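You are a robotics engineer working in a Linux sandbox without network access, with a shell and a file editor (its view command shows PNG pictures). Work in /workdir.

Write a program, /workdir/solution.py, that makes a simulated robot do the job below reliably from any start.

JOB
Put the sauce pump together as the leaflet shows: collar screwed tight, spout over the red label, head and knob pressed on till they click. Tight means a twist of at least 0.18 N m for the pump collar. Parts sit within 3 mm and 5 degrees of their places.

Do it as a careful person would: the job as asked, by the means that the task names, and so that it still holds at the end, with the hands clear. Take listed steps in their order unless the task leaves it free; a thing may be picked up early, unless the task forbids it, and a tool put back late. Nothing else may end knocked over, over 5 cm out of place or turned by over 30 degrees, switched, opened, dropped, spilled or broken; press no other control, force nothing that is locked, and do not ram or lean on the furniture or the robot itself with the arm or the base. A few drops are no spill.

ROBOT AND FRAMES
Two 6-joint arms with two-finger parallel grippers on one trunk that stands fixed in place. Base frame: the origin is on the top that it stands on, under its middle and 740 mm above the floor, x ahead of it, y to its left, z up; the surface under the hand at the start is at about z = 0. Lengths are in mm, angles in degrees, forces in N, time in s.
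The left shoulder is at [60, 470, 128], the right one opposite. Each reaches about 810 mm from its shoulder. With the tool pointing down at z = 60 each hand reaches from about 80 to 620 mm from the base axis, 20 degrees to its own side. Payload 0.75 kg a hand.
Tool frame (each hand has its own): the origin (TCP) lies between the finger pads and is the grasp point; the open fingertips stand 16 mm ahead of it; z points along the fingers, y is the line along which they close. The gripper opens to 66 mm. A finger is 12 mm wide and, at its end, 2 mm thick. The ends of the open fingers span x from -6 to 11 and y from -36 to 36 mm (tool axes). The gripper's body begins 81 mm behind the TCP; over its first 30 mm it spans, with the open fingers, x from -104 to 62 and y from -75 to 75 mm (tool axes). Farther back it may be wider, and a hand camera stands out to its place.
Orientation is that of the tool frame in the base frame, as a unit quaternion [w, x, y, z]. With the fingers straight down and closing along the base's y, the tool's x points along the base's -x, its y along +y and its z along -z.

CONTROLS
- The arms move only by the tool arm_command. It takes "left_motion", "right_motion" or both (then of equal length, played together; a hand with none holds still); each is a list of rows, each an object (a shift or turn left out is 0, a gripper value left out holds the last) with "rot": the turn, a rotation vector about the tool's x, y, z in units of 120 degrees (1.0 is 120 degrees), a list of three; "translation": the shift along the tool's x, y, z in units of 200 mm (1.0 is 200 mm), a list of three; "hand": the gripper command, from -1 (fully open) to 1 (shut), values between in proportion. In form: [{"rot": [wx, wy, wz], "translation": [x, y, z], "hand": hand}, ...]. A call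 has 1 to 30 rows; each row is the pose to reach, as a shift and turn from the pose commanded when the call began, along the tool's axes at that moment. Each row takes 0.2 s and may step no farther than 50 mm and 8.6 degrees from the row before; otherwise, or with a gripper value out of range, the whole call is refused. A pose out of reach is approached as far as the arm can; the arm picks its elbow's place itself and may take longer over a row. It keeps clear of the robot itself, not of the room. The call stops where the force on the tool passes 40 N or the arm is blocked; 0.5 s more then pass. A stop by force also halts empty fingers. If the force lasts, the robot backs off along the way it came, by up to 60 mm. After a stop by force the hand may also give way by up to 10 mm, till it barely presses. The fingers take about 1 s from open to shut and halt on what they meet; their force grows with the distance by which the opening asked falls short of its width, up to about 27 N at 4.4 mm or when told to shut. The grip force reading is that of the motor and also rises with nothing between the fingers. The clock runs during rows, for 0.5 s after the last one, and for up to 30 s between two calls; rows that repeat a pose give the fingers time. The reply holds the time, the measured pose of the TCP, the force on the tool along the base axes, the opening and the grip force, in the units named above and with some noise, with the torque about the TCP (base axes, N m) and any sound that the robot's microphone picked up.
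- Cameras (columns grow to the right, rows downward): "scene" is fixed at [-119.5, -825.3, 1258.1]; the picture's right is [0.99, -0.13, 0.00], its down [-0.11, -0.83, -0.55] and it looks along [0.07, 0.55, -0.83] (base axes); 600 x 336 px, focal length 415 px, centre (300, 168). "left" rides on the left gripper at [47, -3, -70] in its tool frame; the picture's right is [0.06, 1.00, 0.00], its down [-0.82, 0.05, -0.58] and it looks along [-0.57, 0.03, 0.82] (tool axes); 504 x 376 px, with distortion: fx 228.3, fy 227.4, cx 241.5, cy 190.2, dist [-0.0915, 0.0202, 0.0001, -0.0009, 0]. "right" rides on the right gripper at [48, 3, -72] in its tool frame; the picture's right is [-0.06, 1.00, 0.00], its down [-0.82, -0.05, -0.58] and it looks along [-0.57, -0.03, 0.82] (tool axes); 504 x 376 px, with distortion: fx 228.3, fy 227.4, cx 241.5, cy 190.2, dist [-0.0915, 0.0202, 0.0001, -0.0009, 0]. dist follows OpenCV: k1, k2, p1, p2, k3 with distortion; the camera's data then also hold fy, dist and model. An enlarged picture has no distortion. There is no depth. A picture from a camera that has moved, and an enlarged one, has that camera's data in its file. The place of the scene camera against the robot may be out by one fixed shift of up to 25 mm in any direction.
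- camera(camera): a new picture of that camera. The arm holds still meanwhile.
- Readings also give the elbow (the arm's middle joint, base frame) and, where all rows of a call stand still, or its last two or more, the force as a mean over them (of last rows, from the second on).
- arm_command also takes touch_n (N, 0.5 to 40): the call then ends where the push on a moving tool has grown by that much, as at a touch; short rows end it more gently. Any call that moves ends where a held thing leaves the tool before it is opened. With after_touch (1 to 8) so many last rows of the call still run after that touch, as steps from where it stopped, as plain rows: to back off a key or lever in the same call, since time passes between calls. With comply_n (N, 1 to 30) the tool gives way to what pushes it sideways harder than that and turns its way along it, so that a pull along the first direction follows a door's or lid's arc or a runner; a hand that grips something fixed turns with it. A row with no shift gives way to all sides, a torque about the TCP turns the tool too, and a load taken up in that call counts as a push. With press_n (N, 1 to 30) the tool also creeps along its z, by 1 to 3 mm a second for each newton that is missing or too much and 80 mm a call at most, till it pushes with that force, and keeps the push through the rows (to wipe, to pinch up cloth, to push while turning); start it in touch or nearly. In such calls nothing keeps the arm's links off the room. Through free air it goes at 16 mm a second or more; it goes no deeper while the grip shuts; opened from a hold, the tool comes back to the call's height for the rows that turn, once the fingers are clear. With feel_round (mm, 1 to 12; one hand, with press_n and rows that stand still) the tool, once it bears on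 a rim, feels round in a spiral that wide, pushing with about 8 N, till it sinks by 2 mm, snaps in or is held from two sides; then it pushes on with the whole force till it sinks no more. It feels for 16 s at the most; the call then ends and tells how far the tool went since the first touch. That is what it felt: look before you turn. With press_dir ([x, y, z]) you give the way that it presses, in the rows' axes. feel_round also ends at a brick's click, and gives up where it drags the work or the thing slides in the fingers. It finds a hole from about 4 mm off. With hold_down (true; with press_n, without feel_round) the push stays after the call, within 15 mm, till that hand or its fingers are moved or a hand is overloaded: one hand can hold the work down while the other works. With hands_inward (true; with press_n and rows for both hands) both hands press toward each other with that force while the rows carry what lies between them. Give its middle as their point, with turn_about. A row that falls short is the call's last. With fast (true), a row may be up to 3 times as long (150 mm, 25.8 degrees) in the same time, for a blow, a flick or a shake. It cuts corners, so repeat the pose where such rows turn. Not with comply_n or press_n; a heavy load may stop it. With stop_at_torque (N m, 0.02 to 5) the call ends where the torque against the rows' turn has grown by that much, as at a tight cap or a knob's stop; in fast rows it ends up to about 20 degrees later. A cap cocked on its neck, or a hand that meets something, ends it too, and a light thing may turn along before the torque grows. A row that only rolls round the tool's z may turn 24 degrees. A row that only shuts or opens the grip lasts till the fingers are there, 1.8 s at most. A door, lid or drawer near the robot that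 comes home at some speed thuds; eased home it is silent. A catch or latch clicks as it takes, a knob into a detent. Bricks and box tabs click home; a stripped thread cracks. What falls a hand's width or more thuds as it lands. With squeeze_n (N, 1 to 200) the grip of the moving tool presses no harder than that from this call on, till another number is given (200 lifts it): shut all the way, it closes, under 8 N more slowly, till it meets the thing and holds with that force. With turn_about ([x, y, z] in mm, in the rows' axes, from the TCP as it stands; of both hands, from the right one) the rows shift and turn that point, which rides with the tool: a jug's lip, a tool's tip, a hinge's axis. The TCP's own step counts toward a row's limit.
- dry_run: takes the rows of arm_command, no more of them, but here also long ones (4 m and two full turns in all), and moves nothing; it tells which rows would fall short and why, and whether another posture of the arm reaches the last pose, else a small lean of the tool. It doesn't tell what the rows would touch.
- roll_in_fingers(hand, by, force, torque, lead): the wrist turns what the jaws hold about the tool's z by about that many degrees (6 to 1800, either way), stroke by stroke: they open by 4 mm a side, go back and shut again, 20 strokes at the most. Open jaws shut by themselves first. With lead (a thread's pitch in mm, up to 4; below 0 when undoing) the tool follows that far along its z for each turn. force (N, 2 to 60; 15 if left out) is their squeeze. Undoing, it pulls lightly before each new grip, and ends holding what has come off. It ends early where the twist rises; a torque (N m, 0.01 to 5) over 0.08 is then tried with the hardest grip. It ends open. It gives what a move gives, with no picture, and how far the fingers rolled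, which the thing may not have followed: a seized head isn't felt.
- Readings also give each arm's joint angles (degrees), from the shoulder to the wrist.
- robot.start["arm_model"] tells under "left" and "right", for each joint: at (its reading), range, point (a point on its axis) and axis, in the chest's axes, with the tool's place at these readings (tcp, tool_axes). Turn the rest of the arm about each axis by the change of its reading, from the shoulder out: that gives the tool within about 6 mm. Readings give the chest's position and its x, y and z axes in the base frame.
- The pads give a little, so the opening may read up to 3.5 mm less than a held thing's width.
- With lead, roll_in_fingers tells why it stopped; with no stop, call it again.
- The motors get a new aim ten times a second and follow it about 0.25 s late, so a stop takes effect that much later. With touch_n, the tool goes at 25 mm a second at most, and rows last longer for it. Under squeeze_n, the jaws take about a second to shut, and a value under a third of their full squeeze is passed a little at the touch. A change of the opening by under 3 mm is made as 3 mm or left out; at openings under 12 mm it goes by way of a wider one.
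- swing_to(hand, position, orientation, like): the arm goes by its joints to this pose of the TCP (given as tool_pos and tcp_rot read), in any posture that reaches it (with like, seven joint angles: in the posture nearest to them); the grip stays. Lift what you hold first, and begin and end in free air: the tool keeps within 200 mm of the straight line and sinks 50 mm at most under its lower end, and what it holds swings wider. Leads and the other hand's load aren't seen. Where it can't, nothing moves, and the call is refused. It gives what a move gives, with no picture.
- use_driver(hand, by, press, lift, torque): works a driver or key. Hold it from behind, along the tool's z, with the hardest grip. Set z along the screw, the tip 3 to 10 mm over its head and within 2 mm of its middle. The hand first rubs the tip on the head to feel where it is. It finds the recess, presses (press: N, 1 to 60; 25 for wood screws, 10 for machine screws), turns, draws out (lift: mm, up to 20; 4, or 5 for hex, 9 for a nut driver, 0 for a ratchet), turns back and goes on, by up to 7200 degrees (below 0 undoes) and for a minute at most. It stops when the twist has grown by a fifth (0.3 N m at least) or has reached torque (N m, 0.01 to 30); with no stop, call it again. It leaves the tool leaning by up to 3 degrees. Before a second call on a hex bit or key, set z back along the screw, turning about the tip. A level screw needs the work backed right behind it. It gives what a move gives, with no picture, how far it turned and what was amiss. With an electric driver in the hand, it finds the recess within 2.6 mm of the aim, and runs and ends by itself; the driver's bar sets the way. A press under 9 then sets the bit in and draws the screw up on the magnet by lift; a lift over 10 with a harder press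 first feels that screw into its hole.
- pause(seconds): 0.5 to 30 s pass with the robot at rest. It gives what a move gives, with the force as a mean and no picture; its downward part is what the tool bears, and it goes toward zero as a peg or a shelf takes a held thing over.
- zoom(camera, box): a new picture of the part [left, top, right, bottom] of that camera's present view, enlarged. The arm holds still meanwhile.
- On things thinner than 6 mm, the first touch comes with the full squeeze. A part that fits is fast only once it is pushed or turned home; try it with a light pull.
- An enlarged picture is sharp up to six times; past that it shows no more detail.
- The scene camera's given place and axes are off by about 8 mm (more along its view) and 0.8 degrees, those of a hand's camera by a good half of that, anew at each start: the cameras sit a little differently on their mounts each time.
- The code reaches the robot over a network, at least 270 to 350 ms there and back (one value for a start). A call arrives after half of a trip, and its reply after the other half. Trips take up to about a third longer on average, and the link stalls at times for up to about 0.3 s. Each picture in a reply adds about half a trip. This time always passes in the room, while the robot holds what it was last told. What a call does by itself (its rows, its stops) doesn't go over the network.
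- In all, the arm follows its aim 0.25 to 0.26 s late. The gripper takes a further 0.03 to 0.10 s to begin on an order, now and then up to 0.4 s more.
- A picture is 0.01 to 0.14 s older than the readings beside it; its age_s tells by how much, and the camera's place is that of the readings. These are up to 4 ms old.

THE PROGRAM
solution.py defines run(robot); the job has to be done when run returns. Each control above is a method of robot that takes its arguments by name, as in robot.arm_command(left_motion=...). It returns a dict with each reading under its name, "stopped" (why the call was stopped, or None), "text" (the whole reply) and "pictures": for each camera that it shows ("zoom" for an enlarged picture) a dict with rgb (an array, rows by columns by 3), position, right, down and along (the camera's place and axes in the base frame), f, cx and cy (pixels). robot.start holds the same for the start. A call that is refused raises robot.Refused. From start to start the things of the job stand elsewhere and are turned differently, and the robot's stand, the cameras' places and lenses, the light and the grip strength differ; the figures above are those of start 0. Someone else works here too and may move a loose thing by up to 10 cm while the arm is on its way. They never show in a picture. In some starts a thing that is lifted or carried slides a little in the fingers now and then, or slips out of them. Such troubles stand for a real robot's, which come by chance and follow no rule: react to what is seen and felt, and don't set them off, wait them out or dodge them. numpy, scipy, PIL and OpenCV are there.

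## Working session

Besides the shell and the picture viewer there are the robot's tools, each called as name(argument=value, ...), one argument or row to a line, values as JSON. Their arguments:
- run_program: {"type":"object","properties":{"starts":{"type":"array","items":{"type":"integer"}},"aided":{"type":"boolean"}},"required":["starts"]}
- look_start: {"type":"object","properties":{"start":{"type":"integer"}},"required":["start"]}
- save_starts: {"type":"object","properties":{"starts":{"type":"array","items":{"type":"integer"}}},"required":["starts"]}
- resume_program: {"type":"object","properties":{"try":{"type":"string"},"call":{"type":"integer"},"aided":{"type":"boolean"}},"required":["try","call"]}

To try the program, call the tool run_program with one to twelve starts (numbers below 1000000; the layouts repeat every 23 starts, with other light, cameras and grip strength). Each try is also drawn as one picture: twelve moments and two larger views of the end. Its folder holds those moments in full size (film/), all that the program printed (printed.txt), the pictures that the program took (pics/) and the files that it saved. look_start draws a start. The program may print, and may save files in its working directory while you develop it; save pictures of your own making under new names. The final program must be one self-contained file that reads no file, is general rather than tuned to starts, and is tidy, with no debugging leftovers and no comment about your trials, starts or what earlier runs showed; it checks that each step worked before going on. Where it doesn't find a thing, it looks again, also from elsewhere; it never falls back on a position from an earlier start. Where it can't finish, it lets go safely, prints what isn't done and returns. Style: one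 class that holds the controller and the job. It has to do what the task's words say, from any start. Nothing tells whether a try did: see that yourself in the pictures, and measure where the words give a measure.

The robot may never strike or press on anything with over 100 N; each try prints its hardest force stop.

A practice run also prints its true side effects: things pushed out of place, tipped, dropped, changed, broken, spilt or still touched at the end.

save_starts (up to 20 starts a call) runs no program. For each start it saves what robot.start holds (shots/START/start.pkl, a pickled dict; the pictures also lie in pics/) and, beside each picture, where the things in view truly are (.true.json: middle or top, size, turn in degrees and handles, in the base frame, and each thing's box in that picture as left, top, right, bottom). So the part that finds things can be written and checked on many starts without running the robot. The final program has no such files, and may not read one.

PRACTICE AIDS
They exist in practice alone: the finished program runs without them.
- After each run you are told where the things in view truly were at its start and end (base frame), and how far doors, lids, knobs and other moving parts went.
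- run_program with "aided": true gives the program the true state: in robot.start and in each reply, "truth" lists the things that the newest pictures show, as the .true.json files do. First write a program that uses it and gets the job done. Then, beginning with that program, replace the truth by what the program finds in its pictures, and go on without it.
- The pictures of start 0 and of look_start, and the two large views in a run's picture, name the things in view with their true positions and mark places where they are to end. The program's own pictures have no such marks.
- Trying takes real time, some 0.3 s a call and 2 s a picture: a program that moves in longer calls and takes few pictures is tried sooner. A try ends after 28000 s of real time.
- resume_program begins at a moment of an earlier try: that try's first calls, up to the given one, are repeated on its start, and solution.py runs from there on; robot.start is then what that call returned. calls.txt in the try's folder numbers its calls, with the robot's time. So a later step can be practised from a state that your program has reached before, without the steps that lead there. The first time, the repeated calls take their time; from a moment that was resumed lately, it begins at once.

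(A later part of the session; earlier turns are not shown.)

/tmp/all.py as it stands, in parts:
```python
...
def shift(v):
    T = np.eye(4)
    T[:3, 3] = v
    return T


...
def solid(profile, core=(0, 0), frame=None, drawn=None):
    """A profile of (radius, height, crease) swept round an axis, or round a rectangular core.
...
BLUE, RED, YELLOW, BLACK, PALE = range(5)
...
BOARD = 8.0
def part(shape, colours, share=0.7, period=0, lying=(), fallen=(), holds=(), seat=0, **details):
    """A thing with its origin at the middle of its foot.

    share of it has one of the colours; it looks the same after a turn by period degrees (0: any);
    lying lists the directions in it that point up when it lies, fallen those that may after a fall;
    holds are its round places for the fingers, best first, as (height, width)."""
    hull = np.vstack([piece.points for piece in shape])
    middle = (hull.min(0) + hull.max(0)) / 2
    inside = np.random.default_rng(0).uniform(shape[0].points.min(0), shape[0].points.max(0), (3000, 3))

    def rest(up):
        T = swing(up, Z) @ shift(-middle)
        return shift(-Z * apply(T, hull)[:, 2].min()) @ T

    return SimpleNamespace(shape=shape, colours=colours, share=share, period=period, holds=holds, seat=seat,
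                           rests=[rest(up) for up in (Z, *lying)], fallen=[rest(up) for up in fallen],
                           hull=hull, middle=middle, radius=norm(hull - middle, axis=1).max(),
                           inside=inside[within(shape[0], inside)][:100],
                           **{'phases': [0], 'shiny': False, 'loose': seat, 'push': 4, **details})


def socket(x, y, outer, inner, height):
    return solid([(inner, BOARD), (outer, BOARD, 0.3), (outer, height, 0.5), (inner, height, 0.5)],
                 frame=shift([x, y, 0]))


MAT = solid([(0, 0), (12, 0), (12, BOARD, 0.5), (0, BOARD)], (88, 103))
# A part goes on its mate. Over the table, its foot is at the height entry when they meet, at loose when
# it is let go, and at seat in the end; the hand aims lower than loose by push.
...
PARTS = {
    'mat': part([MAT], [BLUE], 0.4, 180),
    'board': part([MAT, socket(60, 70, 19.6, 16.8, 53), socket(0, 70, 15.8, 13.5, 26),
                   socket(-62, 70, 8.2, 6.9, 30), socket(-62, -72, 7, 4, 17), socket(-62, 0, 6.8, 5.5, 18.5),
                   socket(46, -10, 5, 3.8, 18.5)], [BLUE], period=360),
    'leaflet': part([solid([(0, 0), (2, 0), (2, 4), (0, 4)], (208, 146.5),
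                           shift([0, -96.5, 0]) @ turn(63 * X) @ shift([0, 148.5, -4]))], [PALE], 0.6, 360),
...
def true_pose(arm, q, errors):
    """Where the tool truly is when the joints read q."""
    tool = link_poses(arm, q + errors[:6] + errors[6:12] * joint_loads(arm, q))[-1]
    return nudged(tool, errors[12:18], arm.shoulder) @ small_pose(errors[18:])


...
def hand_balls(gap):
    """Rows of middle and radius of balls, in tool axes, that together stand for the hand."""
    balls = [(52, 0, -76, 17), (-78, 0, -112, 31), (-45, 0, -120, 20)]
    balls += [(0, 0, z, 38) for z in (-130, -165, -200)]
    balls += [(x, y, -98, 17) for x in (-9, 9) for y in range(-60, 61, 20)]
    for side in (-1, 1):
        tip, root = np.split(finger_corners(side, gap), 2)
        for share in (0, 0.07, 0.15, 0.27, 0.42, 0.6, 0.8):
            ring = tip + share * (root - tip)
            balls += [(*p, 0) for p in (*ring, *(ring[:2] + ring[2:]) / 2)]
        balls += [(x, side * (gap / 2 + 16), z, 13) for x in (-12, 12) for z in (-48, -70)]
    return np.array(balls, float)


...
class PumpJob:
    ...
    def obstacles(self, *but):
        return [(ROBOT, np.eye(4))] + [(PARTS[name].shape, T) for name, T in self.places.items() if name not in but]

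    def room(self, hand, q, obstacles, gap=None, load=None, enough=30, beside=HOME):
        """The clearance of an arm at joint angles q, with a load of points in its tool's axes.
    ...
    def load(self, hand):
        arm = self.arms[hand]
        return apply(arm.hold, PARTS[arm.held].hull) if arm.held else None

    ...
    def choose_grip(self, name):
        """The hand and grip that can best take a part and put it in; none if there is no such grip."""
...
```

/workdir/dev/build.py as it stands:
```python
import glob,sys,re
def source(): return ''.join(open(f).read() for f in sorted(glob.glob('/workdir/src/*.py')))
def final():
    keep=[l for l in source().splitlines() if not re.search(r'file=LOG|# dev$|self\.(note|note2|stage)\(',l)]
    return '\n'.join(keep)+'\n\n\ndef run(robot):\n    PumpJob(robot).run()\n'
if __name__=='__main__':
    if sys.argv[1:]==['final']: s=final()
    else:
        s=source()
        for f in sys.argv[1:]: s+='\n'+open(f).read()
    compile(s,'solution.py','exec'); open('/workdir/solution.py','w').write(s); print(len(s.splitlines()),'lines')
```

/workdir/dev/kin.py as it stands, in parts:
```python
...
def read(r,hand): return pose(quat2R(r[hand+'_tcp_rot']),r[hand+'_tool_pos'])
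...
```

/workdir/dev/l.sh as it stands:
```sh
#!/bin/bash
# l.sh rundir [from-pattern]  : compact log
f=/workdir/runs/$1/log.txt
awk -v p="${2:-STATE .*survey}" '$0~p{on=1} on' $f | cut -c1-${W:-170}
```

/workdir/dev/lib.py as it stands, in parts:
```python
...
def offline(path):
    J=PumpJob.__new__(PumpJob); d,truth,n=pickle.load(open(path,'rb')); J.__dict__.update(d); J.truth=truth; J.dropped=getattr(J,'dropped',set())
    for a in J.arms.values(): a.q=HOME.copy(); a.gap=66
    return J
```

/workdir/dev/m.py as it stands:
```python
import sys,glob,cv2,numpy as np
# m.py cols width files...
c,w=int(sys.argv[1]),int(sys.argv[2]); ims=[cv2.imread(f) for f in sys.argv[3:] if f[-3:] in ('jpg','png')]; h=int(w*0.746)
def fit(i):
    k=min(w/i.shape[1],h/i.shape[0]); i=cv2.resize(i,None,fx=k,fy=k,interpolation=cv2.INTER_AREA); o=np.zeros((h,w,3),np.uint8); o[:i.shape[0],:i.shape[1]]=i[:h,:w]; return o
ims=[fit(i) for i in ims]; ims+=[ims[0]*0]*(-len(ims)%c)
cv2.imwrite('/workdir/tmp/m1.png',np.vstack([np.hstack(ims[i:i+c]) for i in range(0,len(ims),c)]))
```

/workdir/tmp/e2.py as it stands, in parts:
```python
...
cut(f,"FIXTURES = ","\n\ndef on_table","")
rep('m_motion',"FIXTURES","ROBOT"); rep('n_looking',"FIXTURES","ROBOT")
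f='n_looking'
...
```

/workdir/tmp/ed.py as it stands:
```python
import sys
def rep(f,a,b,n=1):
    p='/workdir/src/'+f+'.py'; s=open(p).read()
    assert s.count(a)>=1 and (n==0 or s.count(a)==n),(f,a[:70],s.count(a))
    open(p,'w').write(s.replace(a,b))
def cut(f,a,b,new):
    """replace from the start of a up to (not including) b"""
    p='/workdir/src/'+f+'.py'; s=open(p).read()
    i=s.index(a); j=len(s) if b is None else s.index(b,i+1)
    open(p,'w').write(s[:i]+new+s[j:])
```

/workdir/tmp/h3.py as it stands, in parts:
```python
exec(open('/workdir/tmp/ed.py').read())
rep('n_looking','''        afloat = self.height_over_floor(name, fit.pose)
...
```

```bash
cd /workdir && python3 dev/s.py 035_start57 | cut -c1-200 | head -60; W=190 dev/l.sh 035_start57 "STATE .*collar" | head -90
```

```text
035_start57 cpu 205 mem 398 ERR piston [-19.6  10.2 -32.8]; lid R (-15,21,0) 64 0.86; cylinder L (0,127,0) 59 0.94; ball L (0,10,0) 35 0.97; ball L (-15,10,0) 35 0.87; spring L (0,54,0) 44 0.96; pisto
   !! the piston is not where it was  @368; piston L (0,64,0) 34 1.04; collar R (-15,15,0) 66.0 0.84; scr left -315 0.0; ring L (0,10.5,0) 48 0.97; 
   !! the ring is not where it was  @561; ring L (15,14,3.5) 48 0.47; 
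   stopped stopped in row 3 (left hand): the force on the tool passed its limit at 40 N (the readings are from af; 
   !! the left hand does not get to its place  @609; ring L (15,14,3.5) 48 0.5; 
   stopped stopped in row 2 (left hand): the force on the tool passed its limit at 47 N (the readings are from af; 
   !! the left hand does not get to its place  @624; ring L (15,10.5,0) 48 0.52; 
   stopped stopped in row 8 (left hand): the force on the tool passed its limit at 41 N (the readings are from af; 
   !! the left hand was stopped  @636; ring L (15,14,3.5) 48 0.33; 
   stopped stopped in row 3 (left hand): the force on the tool passed its limit at 40 N (the readings are from af; 
   !! the left hand does not get to its place  @655; ring L (0,14,3.5) 38 0.55; ring L (-15,14,0) 48 0.96; 
   stopped stopped in row 3 (left hand): the force on the tool passed its limit at 44 N (the readings are from af; 
   !! the left hand does not get to its place  @678; ring L (0,14,0) 48 0.62; 
   stopped stopped in row 3 (left hand): the force on the tool passed its limit at 43 N (the readings are from af; 
   !! the left hand does not get to its place  @693; END
STATE 555_collar call 555
  TRUE collar ([165.0, 69.0, 142.0], [129.0, 155.0], 33.0, 0)
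  TRUE crock ([164.0, 69.0, 60.0], [0.0, 120.0], 37.0, 0)
grip ring left (0, 10.5, 0) 48 0.97 
  fit 561 ring left 0.05/0.00 244 moved [12.  24.6  1.2 -1.4  6.2  0.1] tilt 6.4 vs truth [ 42.7 -31.    1.2] 0
TROUBLE the ring is not where it was 
cpu 173 mem 398
STATE 561_trouble call 561
  fit 566 board scene 0.72/0.72 479 moved [ 1.8  1.   0.1  0.   0.  -0.5] tilt 0.0 vs truth [-4.3  0.6 -0.4] 0
  fit 567 mat scene 0.92/0.92 249 moved [-0.5 -0.1 -0.   0.  -0.1  0. ] tilt 0.1
  fit 568 lid scene 0.53/0.53 363 moved [-0.1 -0.9  0.   0.1  0.   0. ] tilt 0.1 vs truth [-6.6  1.4 -0.5] 0
  fit 569 lid scene 0.52/0.52 360 moved [-0.4 64.   0.   0.1 -0.   0. ] tilt 0.1 vs truth [-6.9  1.4 -0.5] 0
  fit 570 lid scene 0.53/0.53 363 moved [ -0.1 -65.8   0.    0.1   0.1   0. ] tilt 0.1 vs truth [-6.6  1.6 -0.5] 0
  fit 571 lid scene 0.52/0.52 373 moved [64.7 -1.  -0.   0.1 -0.  -0. ] tilt 0.1 vs truth [-6.8  1.4 -0.5] 0
  fit 572 lid scene 0.46/0.46 385 moved [64.6 63.9  0.   0.4 -0.2 -0.2] tilt 0.4 vs truth [-6.9  1.2 -0.5] 0
  fit 573 lid scene 0.46/0.46 359 moved [ 64.9 -66.    0.2   0.3   0.   -0.1] tilt 0.3 vs truth [-6.6  1.3 -0.3] 0
  fit 574 lid scene 0.54/0.54 345 moved [-65.2  -0.9   0.1   0.1   0.    0.1] tilt 0.1 vs truth [-6.7  1.5 -0.4] 0
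  fit 575 lid scene 0.48/0.48 338 moved [-65.3  64.    0.1   0.2  -0.1  -0. ] tilt 0.2 vs truth [-6.8  1.4 -0.4] 0
  fit 576 lid scene 0.53/0.53 345 moved [-65.  -65.8   0.1   0.    0.    0.1] tilt 0.1 vs truth [-6.5  1.6 -0.4] 0
  fit 595 ring scene 0.84/0.84 105 moved [ 0.2 -0.   0.   0.   0.  -0. ] tilt 0.0 vs truth [-4.1  1.3  0. ] 0
grip ring left (15, 14, 3.5) 48 0.47 
  fit 603 ring left 0.74/0.66 259 moved [-0.4  0.1  0.9  0.1 -0.1 -0. ] tilt 0.1 vs truth [-4.5  1.4  0.9] 0
  fit 605 ring left 0.74/0.64 310 moved [-0.5 -0.  -0.2  0.  -0.1 -0. ] tilt 0.2 vs truth [-5.   1.4  0.8] 0
  steer left 2 [0.7]
stopped stopped in row 3 (left hand): the force on the tool passed its limit at 40 N (the readings are from after the stop); the commanded pose is now the measured one
  steer left 1.5 [6.5, 6.7, 6.7]
TROUBLE the left hand does not get to its place 
cpu 184 mem 398
STATE 609_trouble call 609
grip ring left (15, 14, 3.5) 48 0.5 
  fit 618 ring left 0.75/0.70 250 moved [ 0.7  1.2  0.3  0.  -0.1  0. ] tilt 0.3 vs truth [-5.3  0.6  1.1] 0
  fit 620 ring left 0.73/0.59 311 moved [ 0.6 -0.1  0.   0.1 -0.1  0. ] tilt 0.4 vs truth [-4.7  0.4  1.1] 0
  steer left 2 [1.6]
stopped stopped in row 2 (left hand): the force on the tool passed its limit at 47 N (the readings are from after the stop); the commanded pose is now the measured one
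  steer left 1.5 [6.2, 6.9, 7.0]
TROUBLE the left hand does not get to its place 
cpu 188 mem 398
STATE 624_trouble call 624
grip ring left (15, 10.5, 0) 48 0.52 
  fit 632 ring left 0.76/0.67 251 moved [ 1.   1.4 -0.1 -0.  -0.  -0. ] tilt 0.4 vs truth [-4.8  0.8  1. ] 0
  fit 634 ring left 0.73/0.62 310 moved [-0.1  0.1 -0.2 -0.1 -0.1 -0. ] tilt 0.5 vs truth [-4.8  0.9  0.8] 0
  steer left 2 [0.6]
stopped stopped in row 8 (left hand): the force on the tool passed its limit at 41 N (the readings are from after the stop); the commanded pose is now the measured one
TROUBLE the left hand was stopped 
cpu 192 mem 398
STATE 636_trouble call 636
grip ring left (15, 14, 3.5) 48 0.33 
  fit 649 ring left 0.74/0.68 251 moved [ 0.3  1.5  0.2 -0.  -0.  -0. ] tilt 0.5 vs truth [-4.5  1.4  0.9] 0
  fit 651 ring left 0.74/0.64 306 moved [-0.3 -0.  -0.3  0.  -0.   0. ] tilt 0.5 vs truth [-4.9  1.4  0.7] 0
  steer left 2 [1.1]
stopped stopped in row 3 (left hand): the force on the tool passed its limit at 40 N (the readings are from after the stop); the commanded pose is now the measured one
  steer left 1.5 [6.2, 6.3, 6.3]
TROUBLE the left hand does not get to its place 
cpu 198 mem 398
STATE 655_trouble call 655
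grip ring left (0, 14, 3.5) 38 0.55 
  fit 666 ring left 0.80/0.80 205 moved [ 2.   2.1  0.4 -1.8  1.2 -0. ] tilt 1.9 vs truth [-2.8  1.5  1.1] 0
grip ring left (-15, 14, 0) 48 0.96 
  fit 672 ring left 0.82/0.58 279 moved [-0.  -0.4 -0.6  0.  -0.   0.1] tilt 1.8 vs truth [-2.8  1.1  0.5] 0
  fit 674 ring left 0.82/0.59 324 moved [-0.6  0.8 -0.   0.1  0.1 -0. ] tilt 1.8 vs truth [-3.4  1.9  0.5] 0
  steer left 2 [1.4]
stopped stopped in row 3 (left hand): the force on the tool passed its limit at 44 N (the readings are from after the stop); the commanded pose is now the measured one
  steer left 1.5 [6.6, 7.0, 7.2]
TROUBLE the left hand does not get to its place 
cpu 203 mem 398
STATE 678_trouble call 678
grip ring left (0, 14, 0) 48 0.62 
  fit 687 ring left 0.83/0.83 182 moved [ 1.9 -1.4  0.2 -0.1 -0.1  0.2] tilt 1.8 vs truth [-3.5  1.5  0.7] 0
  fit 689 ring left 0.80/0.80 170 moved [ 0.4  1.1  0.1 -0.  -0.1  0. ] tilt 1.8 vs truth [-3.2  2.6  0.8] 0
  steer left 2 [1.2]
stopped stopped in row 3 (left hand): the force on the tool passed its limit at 43 N (the readings are from after the stop); the commanded pose is now the measured one
  steer left 1.5 [5.6, 9.4, 9.3]
TROUBLE the left hand does not get to its place 
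cpu 205 mem 398
STATE 693_trouble call 693
cpu 205 mem 398
STATE 696_clear_away call 696
END
```

```bash
cd /workdir && ls runs/035_start57/fits | tail -32; grep -n "ring\|board" runs/035_start57/log.txt | grep -v "^.*scene" | head -20; python3 dev/m.py 3 520 runs/035_start57/fits/0561*.jpg runs/035_start57/fits/0566*.jpg runs/035_start57/fits/0595*.jpg runs/035_start57/fits/0603*.jpg runs/035_start57/fits/0605*.jpg runs/035_start57/fits/0689*.jpg
```

```text
0575_116_lid.jpg
0575_116_lid.pkl
0576_117_lid.jpg
0576_117_lid.pkl
0595_118_ring.jpg
0595_118_ring.pkl
0603_119_ring.jpg
0603_119_ring.pkl
0605_120_ring.jpg
0605_120_ring.pkl
0618_121_ring.jpg
0618_121_ring.pkl
0620_122_ring.jpg
0620_122_ring.pkl
0632_123_ring.jpg
0632_123_ring.pkl
0634_124_ring.jpg
0634_124_ring.pkl
0649_125_ring.jpg
0649_125_ring.pkl
0651_126_ring.jpg
0651_126_ring.pkl
0666_127_ring.jpg
0666_127_ring.pkl
0672_128_ring.jpg
0672_128_ring.pkl
0674_129_ring.jpg
0674_129_ring.pkl
0687_130_ring.jpg
0687_130_ring.pkl
0689_131_ring.jpg
0689_131_ring.pkl
4:board [0.73 0.74 0.32]
17:left [('board', 0.62, 349)]
18:left [('board', 0.55, 323), ('crock', 0.68, 134)]
19:left [('board', 0.6, 353), ('crock', 0.61, 72)]
21:left [('board', 0.72, 140), ('crock', 0.46, 245)]
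22:left [('board', 0.6, 339), ('crock', 0.69, 100)]
23:left [('board', 0.58, 343), ('crock', 0.58, 140)]
24:left [('board', 0.62, 327), ('crock', 0.6, 88)]
25:right [('board', 0.89, 48), ('mat', 0.8, 93), ('crock', 0.56, 205)]
28:right [('board', 0.57, 231), ('crock', 0.79, 172)]
29:right [('board', 0.65, 214), ('crock', 0.79, 137)]
36:left [('board', 0.62, 349)]
37:left [('board', 0.55, 323), ('crock', 0.68, 134)]
38:left [('board', 0.6, 353), ('crock', 0.73, 71)]
40:left [('board', 0.72, 140), ('crock', 0.46, 245)]
41:left [('board', 0.6, 339), ('crock', 0.7, 100)]
42:left [('board', 0.58, 343), ('crock', 0.58, 140)]
43:left [('board', 0.62, 328), ('crock', 0.6, 88)]
44:right [('board', 0.87, 50), ('mat', 0.81, 102), ('crock', 0.72, 199)]
47:right [('board', 0.57, 231), ('crock', 0.79, 172)]
```

View /workdir/tmp/m1.png

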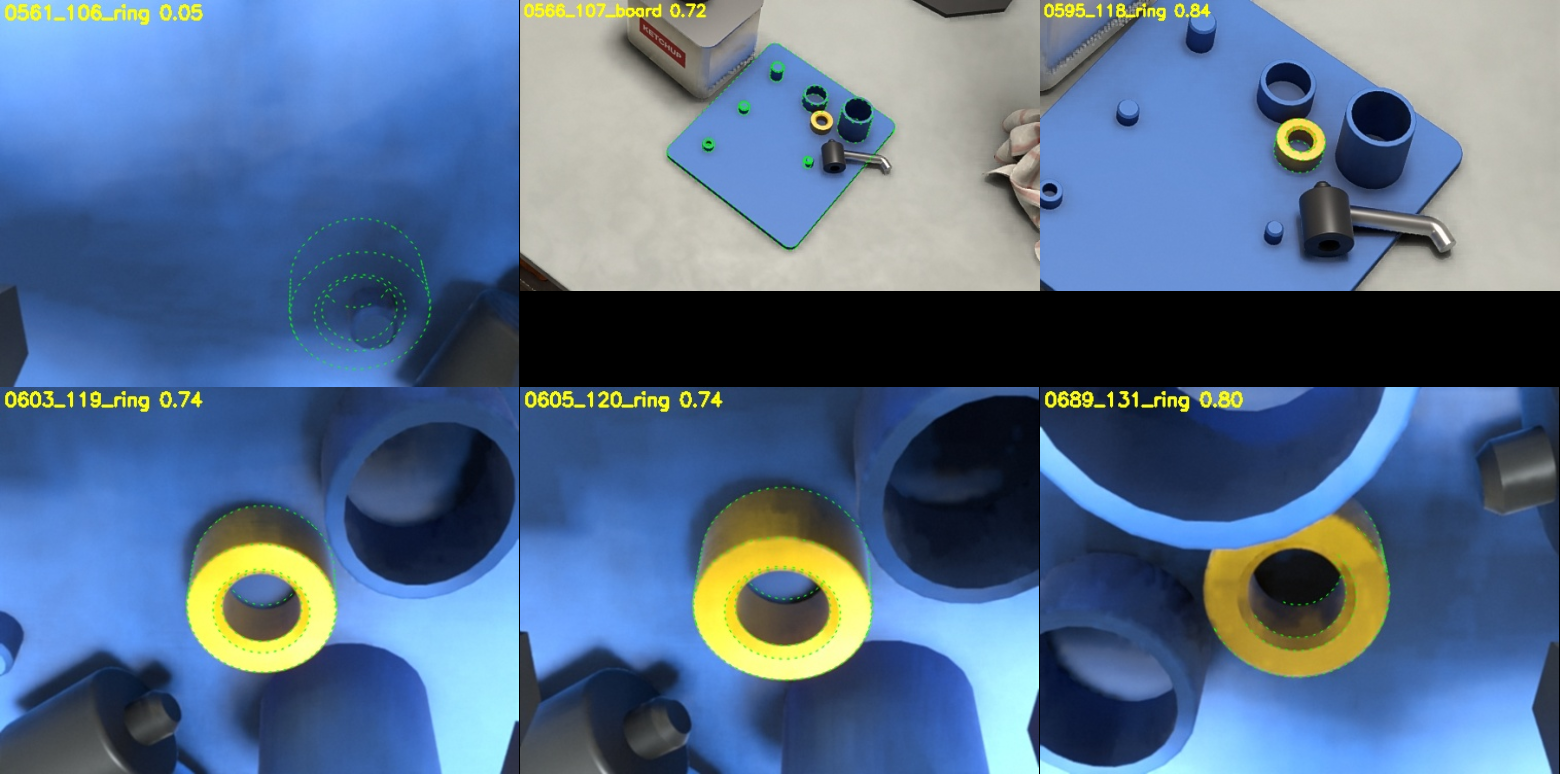

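```bash
cd /workdir && cat src/b_shapes.py | sed -n 1,213p
```

```text
# ---------------------------------------------------------------- shapes

RASTER = 0.1


def solid(profile, core=(0, 0), frame=None, drawn=None):
    """A profile of (radius, height, crease) swept round an axis, or round a rectangular core.

    The profile runs up the outside and down the inside; crease tells how well an edge shows
    where it is not an outline. A piece that is drawn by a function of its own hides nothing."""
    profile = np.array([(*p, 0)[:3] for p in profile], float)
    low = profile[:, 1].min()
    cells = np.round((profile[:, :2] - [0, low]) / RASTER).astype(np.int32) + [3, 3]
    cells[profile[:, 0] == 0, 0] = 0
    mask = np.zeros(cells.max(0)[::-1] + 4, np.uint8)
    cv2.fillPoly(mask, [cells], 1)
    frame = np.eye(4) if frame is None else frame
    half = (profile[:, 1].max() - low) / 2
    piece = SimpleNamespace(profile=profile, core=np.array(core, float), low=low, frame=frame, drawn=drawn,
                            middle=apply(frame, Z * (low + half)),
                            radius=np.hypot(half, norm(core) + profile[:, 0].max()),
                            mask=cv2.erode(mask, np.ones((5, 5), np.uint8)) > 0)
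    piece.points = points_on(piece)
    return piece


def tube(a, b, radius, rounded=False):
    length = norm(np.subtract(b, a))
    dome = [(1, 0), (0.87, 0.5), (0.5, 0.87), (0, 1)] if rounded else [(1, 0), (0, 0)]
    return solid([(0, 0), (radius, 0), *(radius * np.array(dome) + [0, length])],
                 frame=shift(a) @ swing(Z, unit(np.subtract(b, a))))


def curve_rows(points, weight):
    along = np.gradient(points, axis=0)
    return np.c_[points, along / norm(along, axis=1, keepdims=True), np.broadcast_to(weight, len(points))]


def coil(radius, wire, pitch, length):
    """A spring of nine turns. Its edges are its wire's and its outline; any just beyond count against it."""
    outer = radius + wire
    profile = [(0, 0), (outer, 0), (outer, length), (0, length)]
    outline = solid([(0, wire), (outer, wire, 1), (outer, length - wire, 1), (0, length - wire)])
    beyond = solid([(0, -6), (outer + 0.5, -6), (outer + 2.5, -4), (outer + 2.5, length + 4),
                    (outer + 0.5, length + 6), (0, length + 6)])

    def drawn(eye, spacing):
        turns = np.linspace(-4.5, 4.5, int(18 * np.pi * radius / max(2 * spacing, 1.5)))
        heights = length / 2 + np.clip(turns * pitch, wire - length / 2, length / 2 - wire)
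        points = np.c_[radius * np.cos(2 * np.pi * turns), radius * np.sin(2 * np.pi * turns), heights]
        side = np.cross(np.gradient(points, axis=0), points - eye)
        side *= wire / norm(side, axis=1, keepdims=True)
        sideways = norm(unit(eye - Z * length / 2)[:2]) ** 2
        weight = np.where(points[:, :2] @ eye[:2] > 0, 1, 0.5) * sideways
        return np.vstack([curve_rows(points + way * side, weight) for way in (-1, 1)]
                         + [piece_edges(piece, eye, spacing) * np.r_[np.ones(6), worth]
                            for piece, worth in ((outline, 1 - 0.6 * sideways), (beyond, -0.6))])
    return solid(profile, drawn=drawn)


def mirror_ball(radius):
    """A polished ball; the horizon that it mirrors shows better than its outline."""
    def drawn(eye, spacing):
        level = np.pad(rim_path(np.zeros(2), radius, spacing)[1], ((0, 0), (0, 1)))
        toward = unit(eye - Z * radius)
        horizon = level + toward
        horizon /= norm(horizon, axis=1, keepdims=True)
        return np.vstack([curve_rows(radius * (Z + horizon), 1),
                          curve_rows(radius * (Z + apply(swing(Z, toward), level)), 0.6)])
    return solid(radius * np.array([(0, 0), (0.7, 0.3), (1, 1), (0.7, 1.7), (0, 2)]), drawn=drawn)


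def block(corners, crease=0):
    """The convex body round these corners."""
    corners = np.array(corners, float)
    hull = ConvexHull(corners)
    seams = [(corners[np.delete(hull.simplices[a], k)], a, b)
             for a, beside in enumerate(hull.neighbors) for k, b in enumerate(beside)
             if a < b and hull.equations[a, :3] @ hull.equations[b, :3] < 0.99]
    middle = corners.mean(0)
    return SimpleNamespace(profile=None, drawn=None, faces=hull.equations, seams=seams, crease=crease,
                           middle=middle, radius=norm(corners - middle, axis=1).max())


def placed(shape, T):
    """A shape of swept pieces, moved to pose T."""
    return [SimpleNamespace(**{**vars(piece), 'frame': T @ piece.frame, 'middle': apply(T, piece.middle)})
            for piece in shape]


def within(piece, points):
    """Which of these points, in the part's axes, lie inside the piece."""
    p = apply(inv(piece.frame), points)
    out = np.maximum(np.abs(p[..., :2]) - piece.core, 0)
    rows, columns = piece.mask.shape
    i = np.clip((p[..., 2] - piece.low) / RASTER + 3.5, 0, rows - 1).astype(int)
    j = np.clip(np.hypot(out[..., 0], out[..., 1]) / RASTER + 3.5, 0, columns - 1).astype(int)
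    return piece.mask[i, j]


def hidden(piece, points, eye):
    """Which of these points, in the part's axes, the piece hides from the eye."""
    if piece.drawn:
        return np.zeros(len(points), bool)
    if piece.profile is None:
        here, there = (p @ piece.faces[:, :3].T + piece.faces[:, 3] + 0.1 for p in (points, eye))
        cuts = here / np.where(here == there, 1e-9, here - there)
        return (np.where(here > 0, np.where(there > 0, 2, cuts), 0).max(1)
                < np.where((here <= 0) & (there > 0), cuts, 1).min(1))
    to_piece = inv(piece.frame)
    p, e = apply(to_piece, points), apply(to_piece, eye)
    reach = piece.core + piece.profile[:, 0].max()
    box = np.array([[*-reach, piece.low], [*reach, piece.profile[:, 1].max()]])
    with np.errstate(divide='ignore', invalid='ignore'):
        cuts = (box[:, None] - p) / (e - p)
    enter, leave = np.maximum(cuts.min(0).max(1), 0), np.minimum(cuts.max(0).min(1), 1)
    crossing = np.flatnonzero(leave > enter)
    result = np.zeros(len(p), bool)
    shares = enter[crossing, None] + (leave - enter)[crossing, None] * np.linspace(0, 1, 48) ** 1.5
    rays = points[crossing, None] + shares[..., None] * (eye - points[crossing])[:, None]
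    result[crossing] = within(piece, rays).any(1)
    return result


def rim_path(core, radius, spacing):
    """Points round a rim, with their outward directions."""
    count = 4 * max(3, int(np.pi * radius / 2 / spacing))
    azimuth = (np.arange(count) + 0.5) * 2 * np.pi / count
    outward = [np.c_[np.cos(azimuth), np.sin(azimuth)]]
    centres = [np.sign(outward[0]) * core]
    for axis, side in itertools.product((0, 1), (-1, 1)):
        count = int(2 * core[axis] / spacing)
        centre, way = np.zeros((2, count, 2))
        centre[:, axis] = np.linspace(-core[axis], core[axis], count)
        centre[:, 1 - axis], way[:, 1 - axis] = side * core[1 - axis], side
        centres.append(centre)
        outward.append(way)
    outward = np.vstack(outward)
    return np.vstack(centres) + radius * outward, outward


def block_edges(piece, eye, spacing):
    facing = piece.faces[:, :3] @ eye + piece.faces[:, 3] > 0
    rows = [np.zeros((0, 7))]
    for (start, end), a, b in piece.seams:
        weight = 1 if facing[a] != facing[b] else piece.crease * facing[a]
        count = int(norm(end - start) / spacing + 0.5) * (weight > 0)
        rows.append(np.c_[start + np.outer((np.arange(count) + 0.5) / max(count, 1), end - start),
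                          np.tile([*unit(end - start), weight], (count, 1))])
    return np.vstack(rows)


def piece_edges(piece, eye, spacing):
    """Rows of point, direction and weight for the outlines and creases that face the eye."""
    if piece.drawn:
        return piece.drawn(eye, spacing)
    if piece.profile is None:
        return block_edges(piece, eye, spacing)
    eye = apply(inv(piece.frame), eye)
    corners = piece.profile[:, :2]
    runs = np.roll(corners, -1, 0) - corners
    normals = np.c_[runs[:, 1], -runs[:, 0]] / np.maximum(norm(runs, axis=1), 1e-9)[:, None]
    rows = [np.zeros((0, 7))]
    for k, (r, z, crease) in enumerate(piece.profile):
        if r > 0:
            flat, out = rim_path(piece.core, r, spacing)
            toward = ((eye[:2] - flat) * out).sum(1)
            before, after = (n[0] * toward + n[1] * (eye[2] - z) > 0 for n in normals[[k - 1, k]])
            weight = np.where(before != after, 1.0, crease * (before & after))
            height = np.full(len(flat), z)
            rows.append(np.c_[flat, height, -out[:, 1], out[:, 0], 0 * height, weight][weight > 0])
        count = int(norm(runs[k]) / spacing + 0.5)
        if normals[k, 0] < 0.05 or not count:
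            continue
        radii, heights = (corners[k] + np.outer((np.arange(count) + 0.5) / count, runs[k])).T
        quarters = list(itertools.product((-1, 1), (-1, 1))) if piece.core.any() else [(0, 0)]
        for quarter, side in itertools.product(quarters, (-1, 1)):
            centre = piece.core * quarter
            away = eye[:2] - centre
            cosine = (r - normals[k, 1] / normals[k, 0] * (eye[2] - z)) / max(norm(away), 1e-6)
            if abs(cosine) < 1:
                azimuth = np.radians(heading(away)) + side * np.arccos(cosine)
                out = np.array([np.cos(azimuth), np.sin(azimuth)])
                if (out * quarter >= 0).all():
                    along = np.tile([*unit(np.r_[runs[k, 0] * out, runs[k, 1]]), 1], (count, 1))
                    rows.append(np.c_[centre + np.outer(radii, out), heights, along])
    rows = np.vstack(rows)
    return np.c_[apply(piece.frame, rows[:, :3]), rows[:, 3:6] @ piece.frame[:3, :3].T, rows[:, 6]]


def distance_to(piece, points):
    """How far these points, in the part's axes, are outside the piece."""
    if piece.profile is None:
        return (points @ piece.faces[:, :3].T + piece.faces[:, 3]).max(1)
    p = apply(inv(piece.frame), points)
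    flat = np.c_[norm(np.maximum(np.abs(p[:, :2]) - piece.core, 0), axis=1), p[:, 2]]
    corners = piece.profile[:, :2]
    runs = np.roll(corners, -1, 0) - corners
    offsets = flat[:, None] - corners
    shares = np.clip((offsets * runs).sum(2) / np.maximum((runs ** 2).sum(1), 1e-9), 0, 1)
    return norm(offsets - shares[..., None] * runs, axis=2).min(1) * np.where(within(piece, points), -1, 1)


def points_on(piece):
    """Points on a swept piece's rims and walls, in the part's axes."""
    corners = piece.profile[:, :2]
    spots = np.vstack([corners, (corners[1:] + corners[:-1]) / 2])
    rims = [np.pad(rim_path(piece.core, r, 20)[0], ((0, 0), (0, 1)), constant_values=z)
            for r, z in spots[np.unique(np.round(spots / 3), axis=0, return_index=True)[1]]]
    return apply(piece.frame, np.vstack(rims))
```

```bash
cd /workdir && W=170 dev/l.sh 035_start66 "STATE .*spring" | grep -v "scene" | head -60
```

```text
STATE 329_spring call 329
  TRUE spring ([233.0, 36.0, 90.0], [59.0, 121.0], -65.0, 0)
  TRUE crock ([231.0, 35.0, 60.0], [0.0, 120.0], 25.0, 0)
grip piston left (-60, 64, 0) 34 0.6 
  fit 335 piston left 0.66/0.66 168 moved [-0.4  0.6 -0.7  0.9 -0.9  0.4] tilt 96.7 vs truth [-0.1 -0.5  1.6] 97
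grip piston left (60, 64, 0) 34 0.62 
  fit 342 piston left 0.53/0.53 145 moved [ 0.8 -1.3 -0.2  0.  -0.  -1.3] tilt 96.6 vs truth [ 0.7 -1.8  1.4] 97
grip piston left (-75, 64, 0) 34 0.55 
  fit 348 piston left 0.57/0.57 156 moved [ 0.2  1.1 -0.  -0.   0.   0.1] tilt 96.7 vs truth [ 0.9 -0.7  1.4] 97
grip piston left (75, 64, 0) 34 0.56 
  fit 354 piston left 0.53/0.53 120 moved [ 0.5 -1.4  0.  -0.   0.  -0.3] tilt 96.7 vs truth [ 1.4 -2.   1.4] 97
  fit 356 piston left 0.55/0.55 129 moved [-0.1  0.3 -0.  -0.   0.  -0.2] tilt 96.7 vs truth [ 1.3 -1.8  1.4] 97
  steer left 2 [1.7]
  steer left 1.5 [1.5]
at grip [ 0.86 -1.13 -1.08  0.18 -0.19  0.04]
gap 12.6 14 30.4
  fit 361 piston left 0.60/0.60 119 moved [ 0.3  0.2 -0.1 -0.1  0.3  0.3] tilt 96.8 vs truth [ 1.9 -1.8  1.2] 97
  fit 364 piston left 0.72/0.72 118 moved [-0.1  0.  -0.1  0.1  0.2 -0. ] tilt 0.5 vs truth [-1.1 -0.2  0.6] 0
  fit 365 cylinder left 0.00/0.00 0 moved [ 0.  0.  0.  0.  0. -0.] tilt 0.0 vs truth [-1.2  0.7  0. ] 0
TROUBLE the cylinder is not where it was 
cpu 156 mem 366
STATE 365_trouble call 365
  fit 375 piston left 0.71/0.71 118 moved [-0.1  0.1 -0.   0.1  0.1 -0. ] tilt 0.5 vs truth [-1.5  0.8  0.7] 0
  fit 376 cylinder left 0.00/0.00 0 moved [ 0.  0.  0.  0.  0. -0.] tilt 0.0 vs truth [-1.2  0.7  0. ] 0
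TROUBLE the cylinder is not where it was 
cpu 157 mem 366
STATE 376_trouble call 376
  fit 386 piston left 0.70/0.70 118 moved [-0.   0.  -0.   0.1  0.  -0. ] tilt 0.3 vs truth [-0.9 -0.1  1. ] 1
  fit 387 cylinder left 0.00/0.00 0 moved [ 0.  0.  0.  0.  0. -0.] tilt 0.0 vs truth [-1.2  0.7  0. ] 0
TROUBLE the cylinder is not where it was 
cpu 159 mem 366
STATE 387_trouble call 387
TROUBLE there is no place to set the piston down 
cpu 160 mem 366
STATE 395_trouble call 395
  fit 400 piston left 0.71/0.71 118 moved [ 0.   0.  -0.   0.  -0.1 -0. ] tilt 0.4 vs truth [-2.   0.2  1.4] 0
  fit 401 cylinder left 0.00/0.00 0 moved [ 0.  0.  0.  0.  0. -0.] tilt 0.0 vs truth [-1.2  0.7  0. ] 0
TROUBLE the cylinder is not where it was 
cpu 161 mem 366
STATE 401_trouble call 401
TROUBLE there is no place to set the piston down 
cpu 161 mem 366
STATE 409_trouble call 409
  fit 414 piston left 0.70/0.70 118 moved [-0.  0. -0.  0. -0. -0.] tilt 0.6 vs truth [-1.2 -0.1  1.6] 0
  fit 415 cylinder left 0.00/0.00 0 moved [ 0.  0.  0.  0.  0. -0.] tilt 0.0 vs truth [-1.2  0.7  0. ] 0
TROUBLE the cylinder is not where it was 
cpu 162 mem 366
STATE 415_trouble call 415
TROUBLE there is no place to set the piston down 
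cpu 162 mem 366
STATE 416_trouble call 416
TROUBLE there is no place to set the piston down 
cpu 162 mem 366
STATE 419_trouble call 419
TROUBLE there is no place to set the piston down 
cpu 162 mem 366
STATE 422_trouble call 422
TROUBLE there is no place to set the piston down 
cpu 162 mem 366
STATE 425_trouble call 425
```

```bash
cd /workdir && for r in runs/03[3-5]_*; do echo "$r: $(grep -E "^grip head|^gap|^STATE .*(head|ring)|TROUBLE" $r/log.txt | awk '/STATE.*ring/{on=1;next} /STATE.*head/{on=0; print "OK"} on' | sed 's/grip head //; s/TROUBLE the /!/' | cut -c1-44 | tr '\n' ';')"; done | cut -c1-600
```

```text
runs/033_start44: 
runs/034_start48: gap 12.7 14 25.4;!piston is not to be seen on the cylinder ;!piston is not to be seen on the cylinder ;!piston is nowhere to be seen ;!piston is nowhere to be seen ;!piston is nowhere to be seen ;!piston is nowhere to be seen ;!piston is nowhere to be seen ;
runs/034_start49: 
runs/034_start51: gap 12.6 14 33.1;gap 52.2 54 33.2;gap 26.1 28 32.9;left (-75, 6, 0) 48 0.51 ;gap 25.8 28 32.9;OK;
runs/034_start53: gap 12.7 14 24.7;gap 52.0 54 25.0;gap 26.8 28 25.7;left (60, 38.5, 0) 30 0.51 ;gap 8.6 10 24.6;OK;
runs/034_start54: gap 12.5 14 32.3;gap 51.5 54 32.7;gap 26.2 28 32.9;left (-45, 6, 0) 48 0.58 ;gap 26.0 28 33.1;OK;
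runs/034_start55: gap 12.6 14 30.0;gap 52.6 54 30.2;gap 26.3 28 29.6;left (-60, 6, 0) 48 0.54 ;gap 25.9 28 30.3;OK;
runs/034_start69: gap 12.6 14 32.5;!right hand does not get to its place ;gap 51.6 54 33.1;gap 26.4 28 33.2;left (-30, 18, 0) 48 0.73 ;!head is not where it was ;left (-30, 18, 0) 48 0.81 ;gap 27.0 28 32.8;OK;
runs/035_start56: gap 12.6 14 32.8;gap 52.6 54 32.8;!ring is not where it was ;gap 26.6 28 32.7;left (60, 38.5, 0) 30 0.52 ;gap 0.0 10 25.9;!fingers missed the head ;left (45, 38.5, 0) 30 0.5 ;gap 26.3 10 33.1;!fingers missed the head ;left (-60, 38.5, 0) 30 0.58 ;gap 26.3 10 33.3;!fingers missed the head ;left (45, 38.5, 0) 30 0.69 ;gap 0.0 10 25.9;!fingers missed the head ;left (60, 38.5, 0) 30 0.77 ;gap 25.6 10 33.0;!fingers missed the head ;left (-60, 38.5, 3.5) 30 0.71 ;left (60, 38.5, 0) 30 0.73 ;gap 17.3 10 33.6;!fingers missed the head ;left (60, 38.5, 0) 30 0.66 ;gap 25.9 10 32.8;!fin
runs/035_start57: !piston is not where it was ;gap 12.5 14 33.4;gap 51.9 54 32.4;!ring is not where it was ;!left hand does not get to its place ;!left hand does not get to its place ;!left hand was stopped ;!left hand does not get to its place ;!left hand does not get to its place ;!left hand does not get to its place ;
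runs/035_start61: gap 12.6 14 27.4;gap 51.5 54 28.4;gap 26.3 28 28.5;left (60, 6, 0) 48 0.49 ;gap 26.2 28 28.4;OK;
runs/035_start62: gap 12.6 14 33.0;gap 52.7 54 33.3;gap 26.8 28 33.4;left (-75, 6, 0) 48 0.5 ;gap 26.8 28 33.6;OK;
runs/035_start63: gap 12.4 14 32.9;gap 52.8 54 32.6;gap 26.2 28 33.2;right (-45, 38.5, 0) 30 0.48 ;gap 26.0 10 33.6;!fingers missed the head ;right (-45, 38.5, 0) 30 0.54 ;gap 26.2 10 32.8;!fingers missed the head ;left (60, 38.5, 0) 30 0.58 ;gap 8.4 10 33.0;OK;
runs/035_start64: gap 12.6 14 23.1;!piston is not home ;gap 52.4 54 22.8;gap 26.3 28 22.9;left (60, 38.5, 0) 30 0.52 ;gap 8.7 10 22.7;OK;
runs/035_start65: gap 12.6 14 33.0;gap 51.1 54 32.8;gap 26.6 28 32.8;left (-45, 6, 0) 48 0.57 ;gap 25.9 28 32.6;OK;
runs/035_start66: gap 12.6 14 30.4;!cylinder is not where it was ;!cylinder is not where it was ;!cylinder is not where it was ;TROUBLE there is no place to set the piston ;!cylinder is not where it was ;TROUBLE there is no place to set the piston ;!cylinder is not where it was ;TROUBLE there is no place to set the piston ;TROUBLE there is no place to set the piston ;TROUBLE there is no place to set the piston ;TROUBLE there is no place to set the piston ;TROUBLE there is no place to set the piston ;TROUBLE there is no place to set the piston ;TROUBLE there is no place to set the piston ;
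runs/035_start71: gap 12.7 14 26.6;gap 52.4 54 25.8;gap 26.2 28 26.0;left (75, 6, 0) 48 0.51 ;gap 26.2 28 25.7;OK;
runs/035_start72: gap 12.6 14 24.8;!left hand does not get to its place ;!left hand does not get to its place ;!left hand does not get to its place ;!left hand does not get to its place ;!left hand does not get to its place ;gap 12.6 14 25.1;!piston is not to be seen on the cylinder ;!piston is nowhere to be seen ;grep: runs/033_start44/log.txt: No such file or directory
```

```bash
cd /workdir && W=170 dev/l.sh 035_start56 "STATE .*ring" | grep -v "scene" | head -34; ls runs/035_start56/fits | grep head | grep jpg | head -30
```

```text
STATE 377_spring call 377
  TRUE spring ([158.0, 31.0, 90.0], [59.0, 121.0], 73.0, 0)
  TRUE crock ([159.0, 29.0, 60.0], [0.0, 120.0], 48.0, 0)
grip piston left (0, 64, 0) 34 0.98 
  fit 384 piston left 0.66/0.66 211 moved [-1.9 -2.6  2.1 -0.3 -0.4  0. ] tilt 0.5 vs truth [-4.9 -1.   2.1] 0
  fit 386 piston left 0.73/0.73 215 moved [-0.   0.2 -0.  -0.  -0.1  0. ] tilt 0.6 vs truth [-4.9 -0.8  2.1] 0
  steer left 2 [1.4]
  steer left 1.5 [0.6]
at grip [ 0.52 -0.36 -0.17 -0.13 -0.2   0.39]
gap 12.6 14 32.8
  fit 391 piston left 0.68/0.68 168 moved [ 0.3 -0.1  0.  -0.2 -0.2 -0. ] tilt 0.8 vs truth [-5.  -1.2  1.8] 0
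  fit 395 piston left 0.74/0.74 185 moved [ 0.   0.1  0.1  0.  -0.1  0. ] tilt 0.1 vs truth [-3.7  0.1  1.6] 0
  fit 396 cylinder left 0.83/0.83 143 moved [ 0.   0.3 -0.2  0.   0.  -0. ] tilt 0.0 vs truth [-4.2  0.1 -0.2] 0
  fit 399 piston left 0.73/0.73 185 moved [ 0.   0.1  0.   0.1 -0.   0. ] tilt 0.1 vs truth [-3.9  0.5  2. ] 0
  steer left 0.9 [0.9, 1.6, 1.4, 1.3, 0.4]
  fit 405 piston left 0.71/0.71 185 moved [ 0. -0. -0. -0. -0. -0.] tilt 0.2 vs truth [-4.3  0.5  1.6] 1
  steer left 1.2 [1.5, 2.5, 1.4, 1.3, 0.9]
  st h33 411 lag [-0.3 -0.2  1.6 -0.1 -0.   0.1] F [-0.4, 0.9, -1.0] M [-0.13, 0.06, -0.03] gap 12.6  []
  st h27 412 lag [-0.1 -0.   1.3 -0.3 -0.2  0.1] F [0.5, 0.7, -1.8] M [-0.1, 0.07, 0.03] gap 12.6  []
  st h21 413 lag [-0.4  0.7 -0.6 -0.1  0.1  0.2] F [-1.1, 4.4, -5.0] M [-0.16, 0.05, -0.04] gap 12.6  []
  st h15 414 lag [-0.8  0.6 -0.1 -0.  -0.1  0. ] F [-0.2, 0.8, -2.1] M [-0.12, 0.05, -0.02] gap 12.6  []
  st h9 415 lag [-0.5  0.7 -0.6 -0.1  0.1  0.1] F [0.3, 0.0, -0.9] M [0.05, 0.05, -0.04] gap 12.6  []
  st h3 416 lag [-0.6  0.5  0.1 -0.1  0.1  0.1] F [0.0, -1.8, -1.2] M [0.13, -0.05, 0.02] gap 12.6  []
  st h-3 417 lag [-0.4 -0.6  4.4 -0.4 -0.1  0.1] F [0.8, -1.0, 0.6] M [0.03, 0.11, -0.03] gap 12.6  []
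  st h-4 418 lag [-0.4 -0.5  5.4 -0.7 -0.1  0.1] F [1.5, -5.9, 6.9] M [0.28, 0.1, 0.02] gap 12.6  []
  fit 419 piston left 0.70/0.70 132 moved [-0.1  0.6  0.1  1.1  0.2 -0. ] tilt 0.4 vs truth [-4.7  0.8  1.4] 0
  fit 427 lid left 0.85/0.85 248 moved [-0.7 -1.   0.9 -0.  -0.   0.1] tilt 0.0 vs truth [-4.9  0.   0.4] 0
  fit 428 piston left 0.67/0.67 197 moved [-0.4  0.2  1.5 -0.1  0.1 -0. ] tilt 0.1 vs truth [-5.3  0.2  1.5] 0
inspect piston [-0.4  0.1  1.5] 0.1
cpu 164 mem 356
STATE 428_piston call 428
  TRUE piston ([159.0, 30.0, 158.0], [115.0, 201.0], -69.0, 0)
  TRUE crock ([159.0, 29.0, 60.0], [0.0, 120.0], 48.0, 0)
grip collar right (0, 15, 0) 66.0 0.84 
0114_030_head.jpg
0633_140_head.jpg
0635_141_head.jpg
0649_142_head.jpg
0651_143_head.jpg
0665_144_head.jpg
0667_145_head.jpg
0681_146_head.jpg
0683_147_head.jpg
0696_148_head.jpg
0698_149_head.jpg
0712_150_head.jpg
0719_151_head.jpg
0721_152_head.jpg
0736_153_head.jpg
0738_154_head.jpg
```

```bash
cd /workdir && cp -r src tmp/src_ctx7 && cat > tmp/e1.py <<'EOF'
exec(open('/workdir/tmp/ed.py').read())
# solid sockets for the collision check
rep('c_parts',"""**{'phases': [0], 'shiny': False,""","""**{'bulk': shape, 'phases': [0], 'shiny': False,""")
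cut('c_parts',"def socket(","# A part goes on its mate",'''def peg_board(hollow):
    return [MAT] + [solid([(hollow * inner, BOARD), (outer, BOARD, 0.3), (outer, height, 0.5), (hollow * inner, height, 0.5)],
                          frame=shift([x, y, 0])) for x, y, outer, inner, height in SOCKETS]


MAT = solid([(0, 0), (12, 0), (12, BOARD, 0.5), (0, BOARD)], (88, 103))
SOCKETS = [(60, 70, 19.6, 16.8, 53), (0, 70, 15.8, 13.5, 26), (-62, 70, 8.2, 6.9, 30),
           (-62, -72, 7, 4, 17), (-62, 0, 6.8, 5.5, 18.5), (46, -10, 5, 3.8, 18.5)]
''')
cut('c_parts',"    'board': part(","    'leaflet'","    'board': part(peg_board(True), [BLUE], period=360, bulk=peg_board(False)),\n")
rep('m_motion',"[(PARTS[name].shape, T) for name, T in self.places.items() if name not in but]","[(PARTS[name].bulk, T) for name, T in self.places.items() if name not in but]")
rep('e_arm',"""        for share in (0, 0.07, 0.15, 0.27, 0.42, 0.6, 0.8):
            ring = tip + share * (root - tip)
            balls += [(*p, 0) for p in (*ring, *(ring[:2] + ring[2:]) / 2)]
""","""        for share in np.linspace(0, 0.85, 14):
            ring = tip + share * (root - tip)
            balls += [(*p, 0) for p in np.linspace(ring[:2], ring[2:], 3 + int(3 * share)).reshape(-1, 3)]
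""")
EOF
python3 tmp/e1.py && cat > tmp/g2.py <<'EOF'
import sys,time; sys.path.insert(0,'dev')
from lib import *
import glob
J=offline('runs/035_start57/state_609_trouble.pkl')
J.reaches=lambda *a:True
for st in ('609','624','655','678','693'):
    d=pickle.load(open(f'runs/035_start57/state_{st}_trouble.pkl','rb'))[0]
    J.places=d['places']; q=d['arms']['left'].q; gap=d['arms']['left'].gap
    print(st, J.room('left',q,J.obstacles(),gap), (inv(J.places['board'])@true_pose(J.arms['left'],q,J.arms['left'].errors))[:3,3], (inv(J.places['board'])@J.places['ring'])[:3,3],gap)
J.failures=0
t=time.time(); g=J.choose_grip('ring'); print(g and (g.hand,g.kind,g.azimuth,g.gap,round(g.worth,2)),time.time()-t)
print(len(hand_balls(30)))
EOF
python3 tmp/g2.py
```

```text
609 4.325130302839976 [24.93 42.99 46.69] [28.12 46.88  8.78] 48.4
624 5.9830071104568345 [26.55 42.4  46.95] [29.75 46.83  9.09] 48.4
655 5.105642646715314 [29.54 45.19 46.8 ] [32.39 48.49  8.67] 48.7
678 6.3208493768247465 [28.52 43.72 44.77] [34.86 49.33  8.49] 48.1
693 3.082805909313361 [33.19 39.45 46.14] [36.36 47.59  8.77] 48.1
('left', (-15, 14, 0), 240, 48, np.float64(0.46)) 4.304917097091675
240
```

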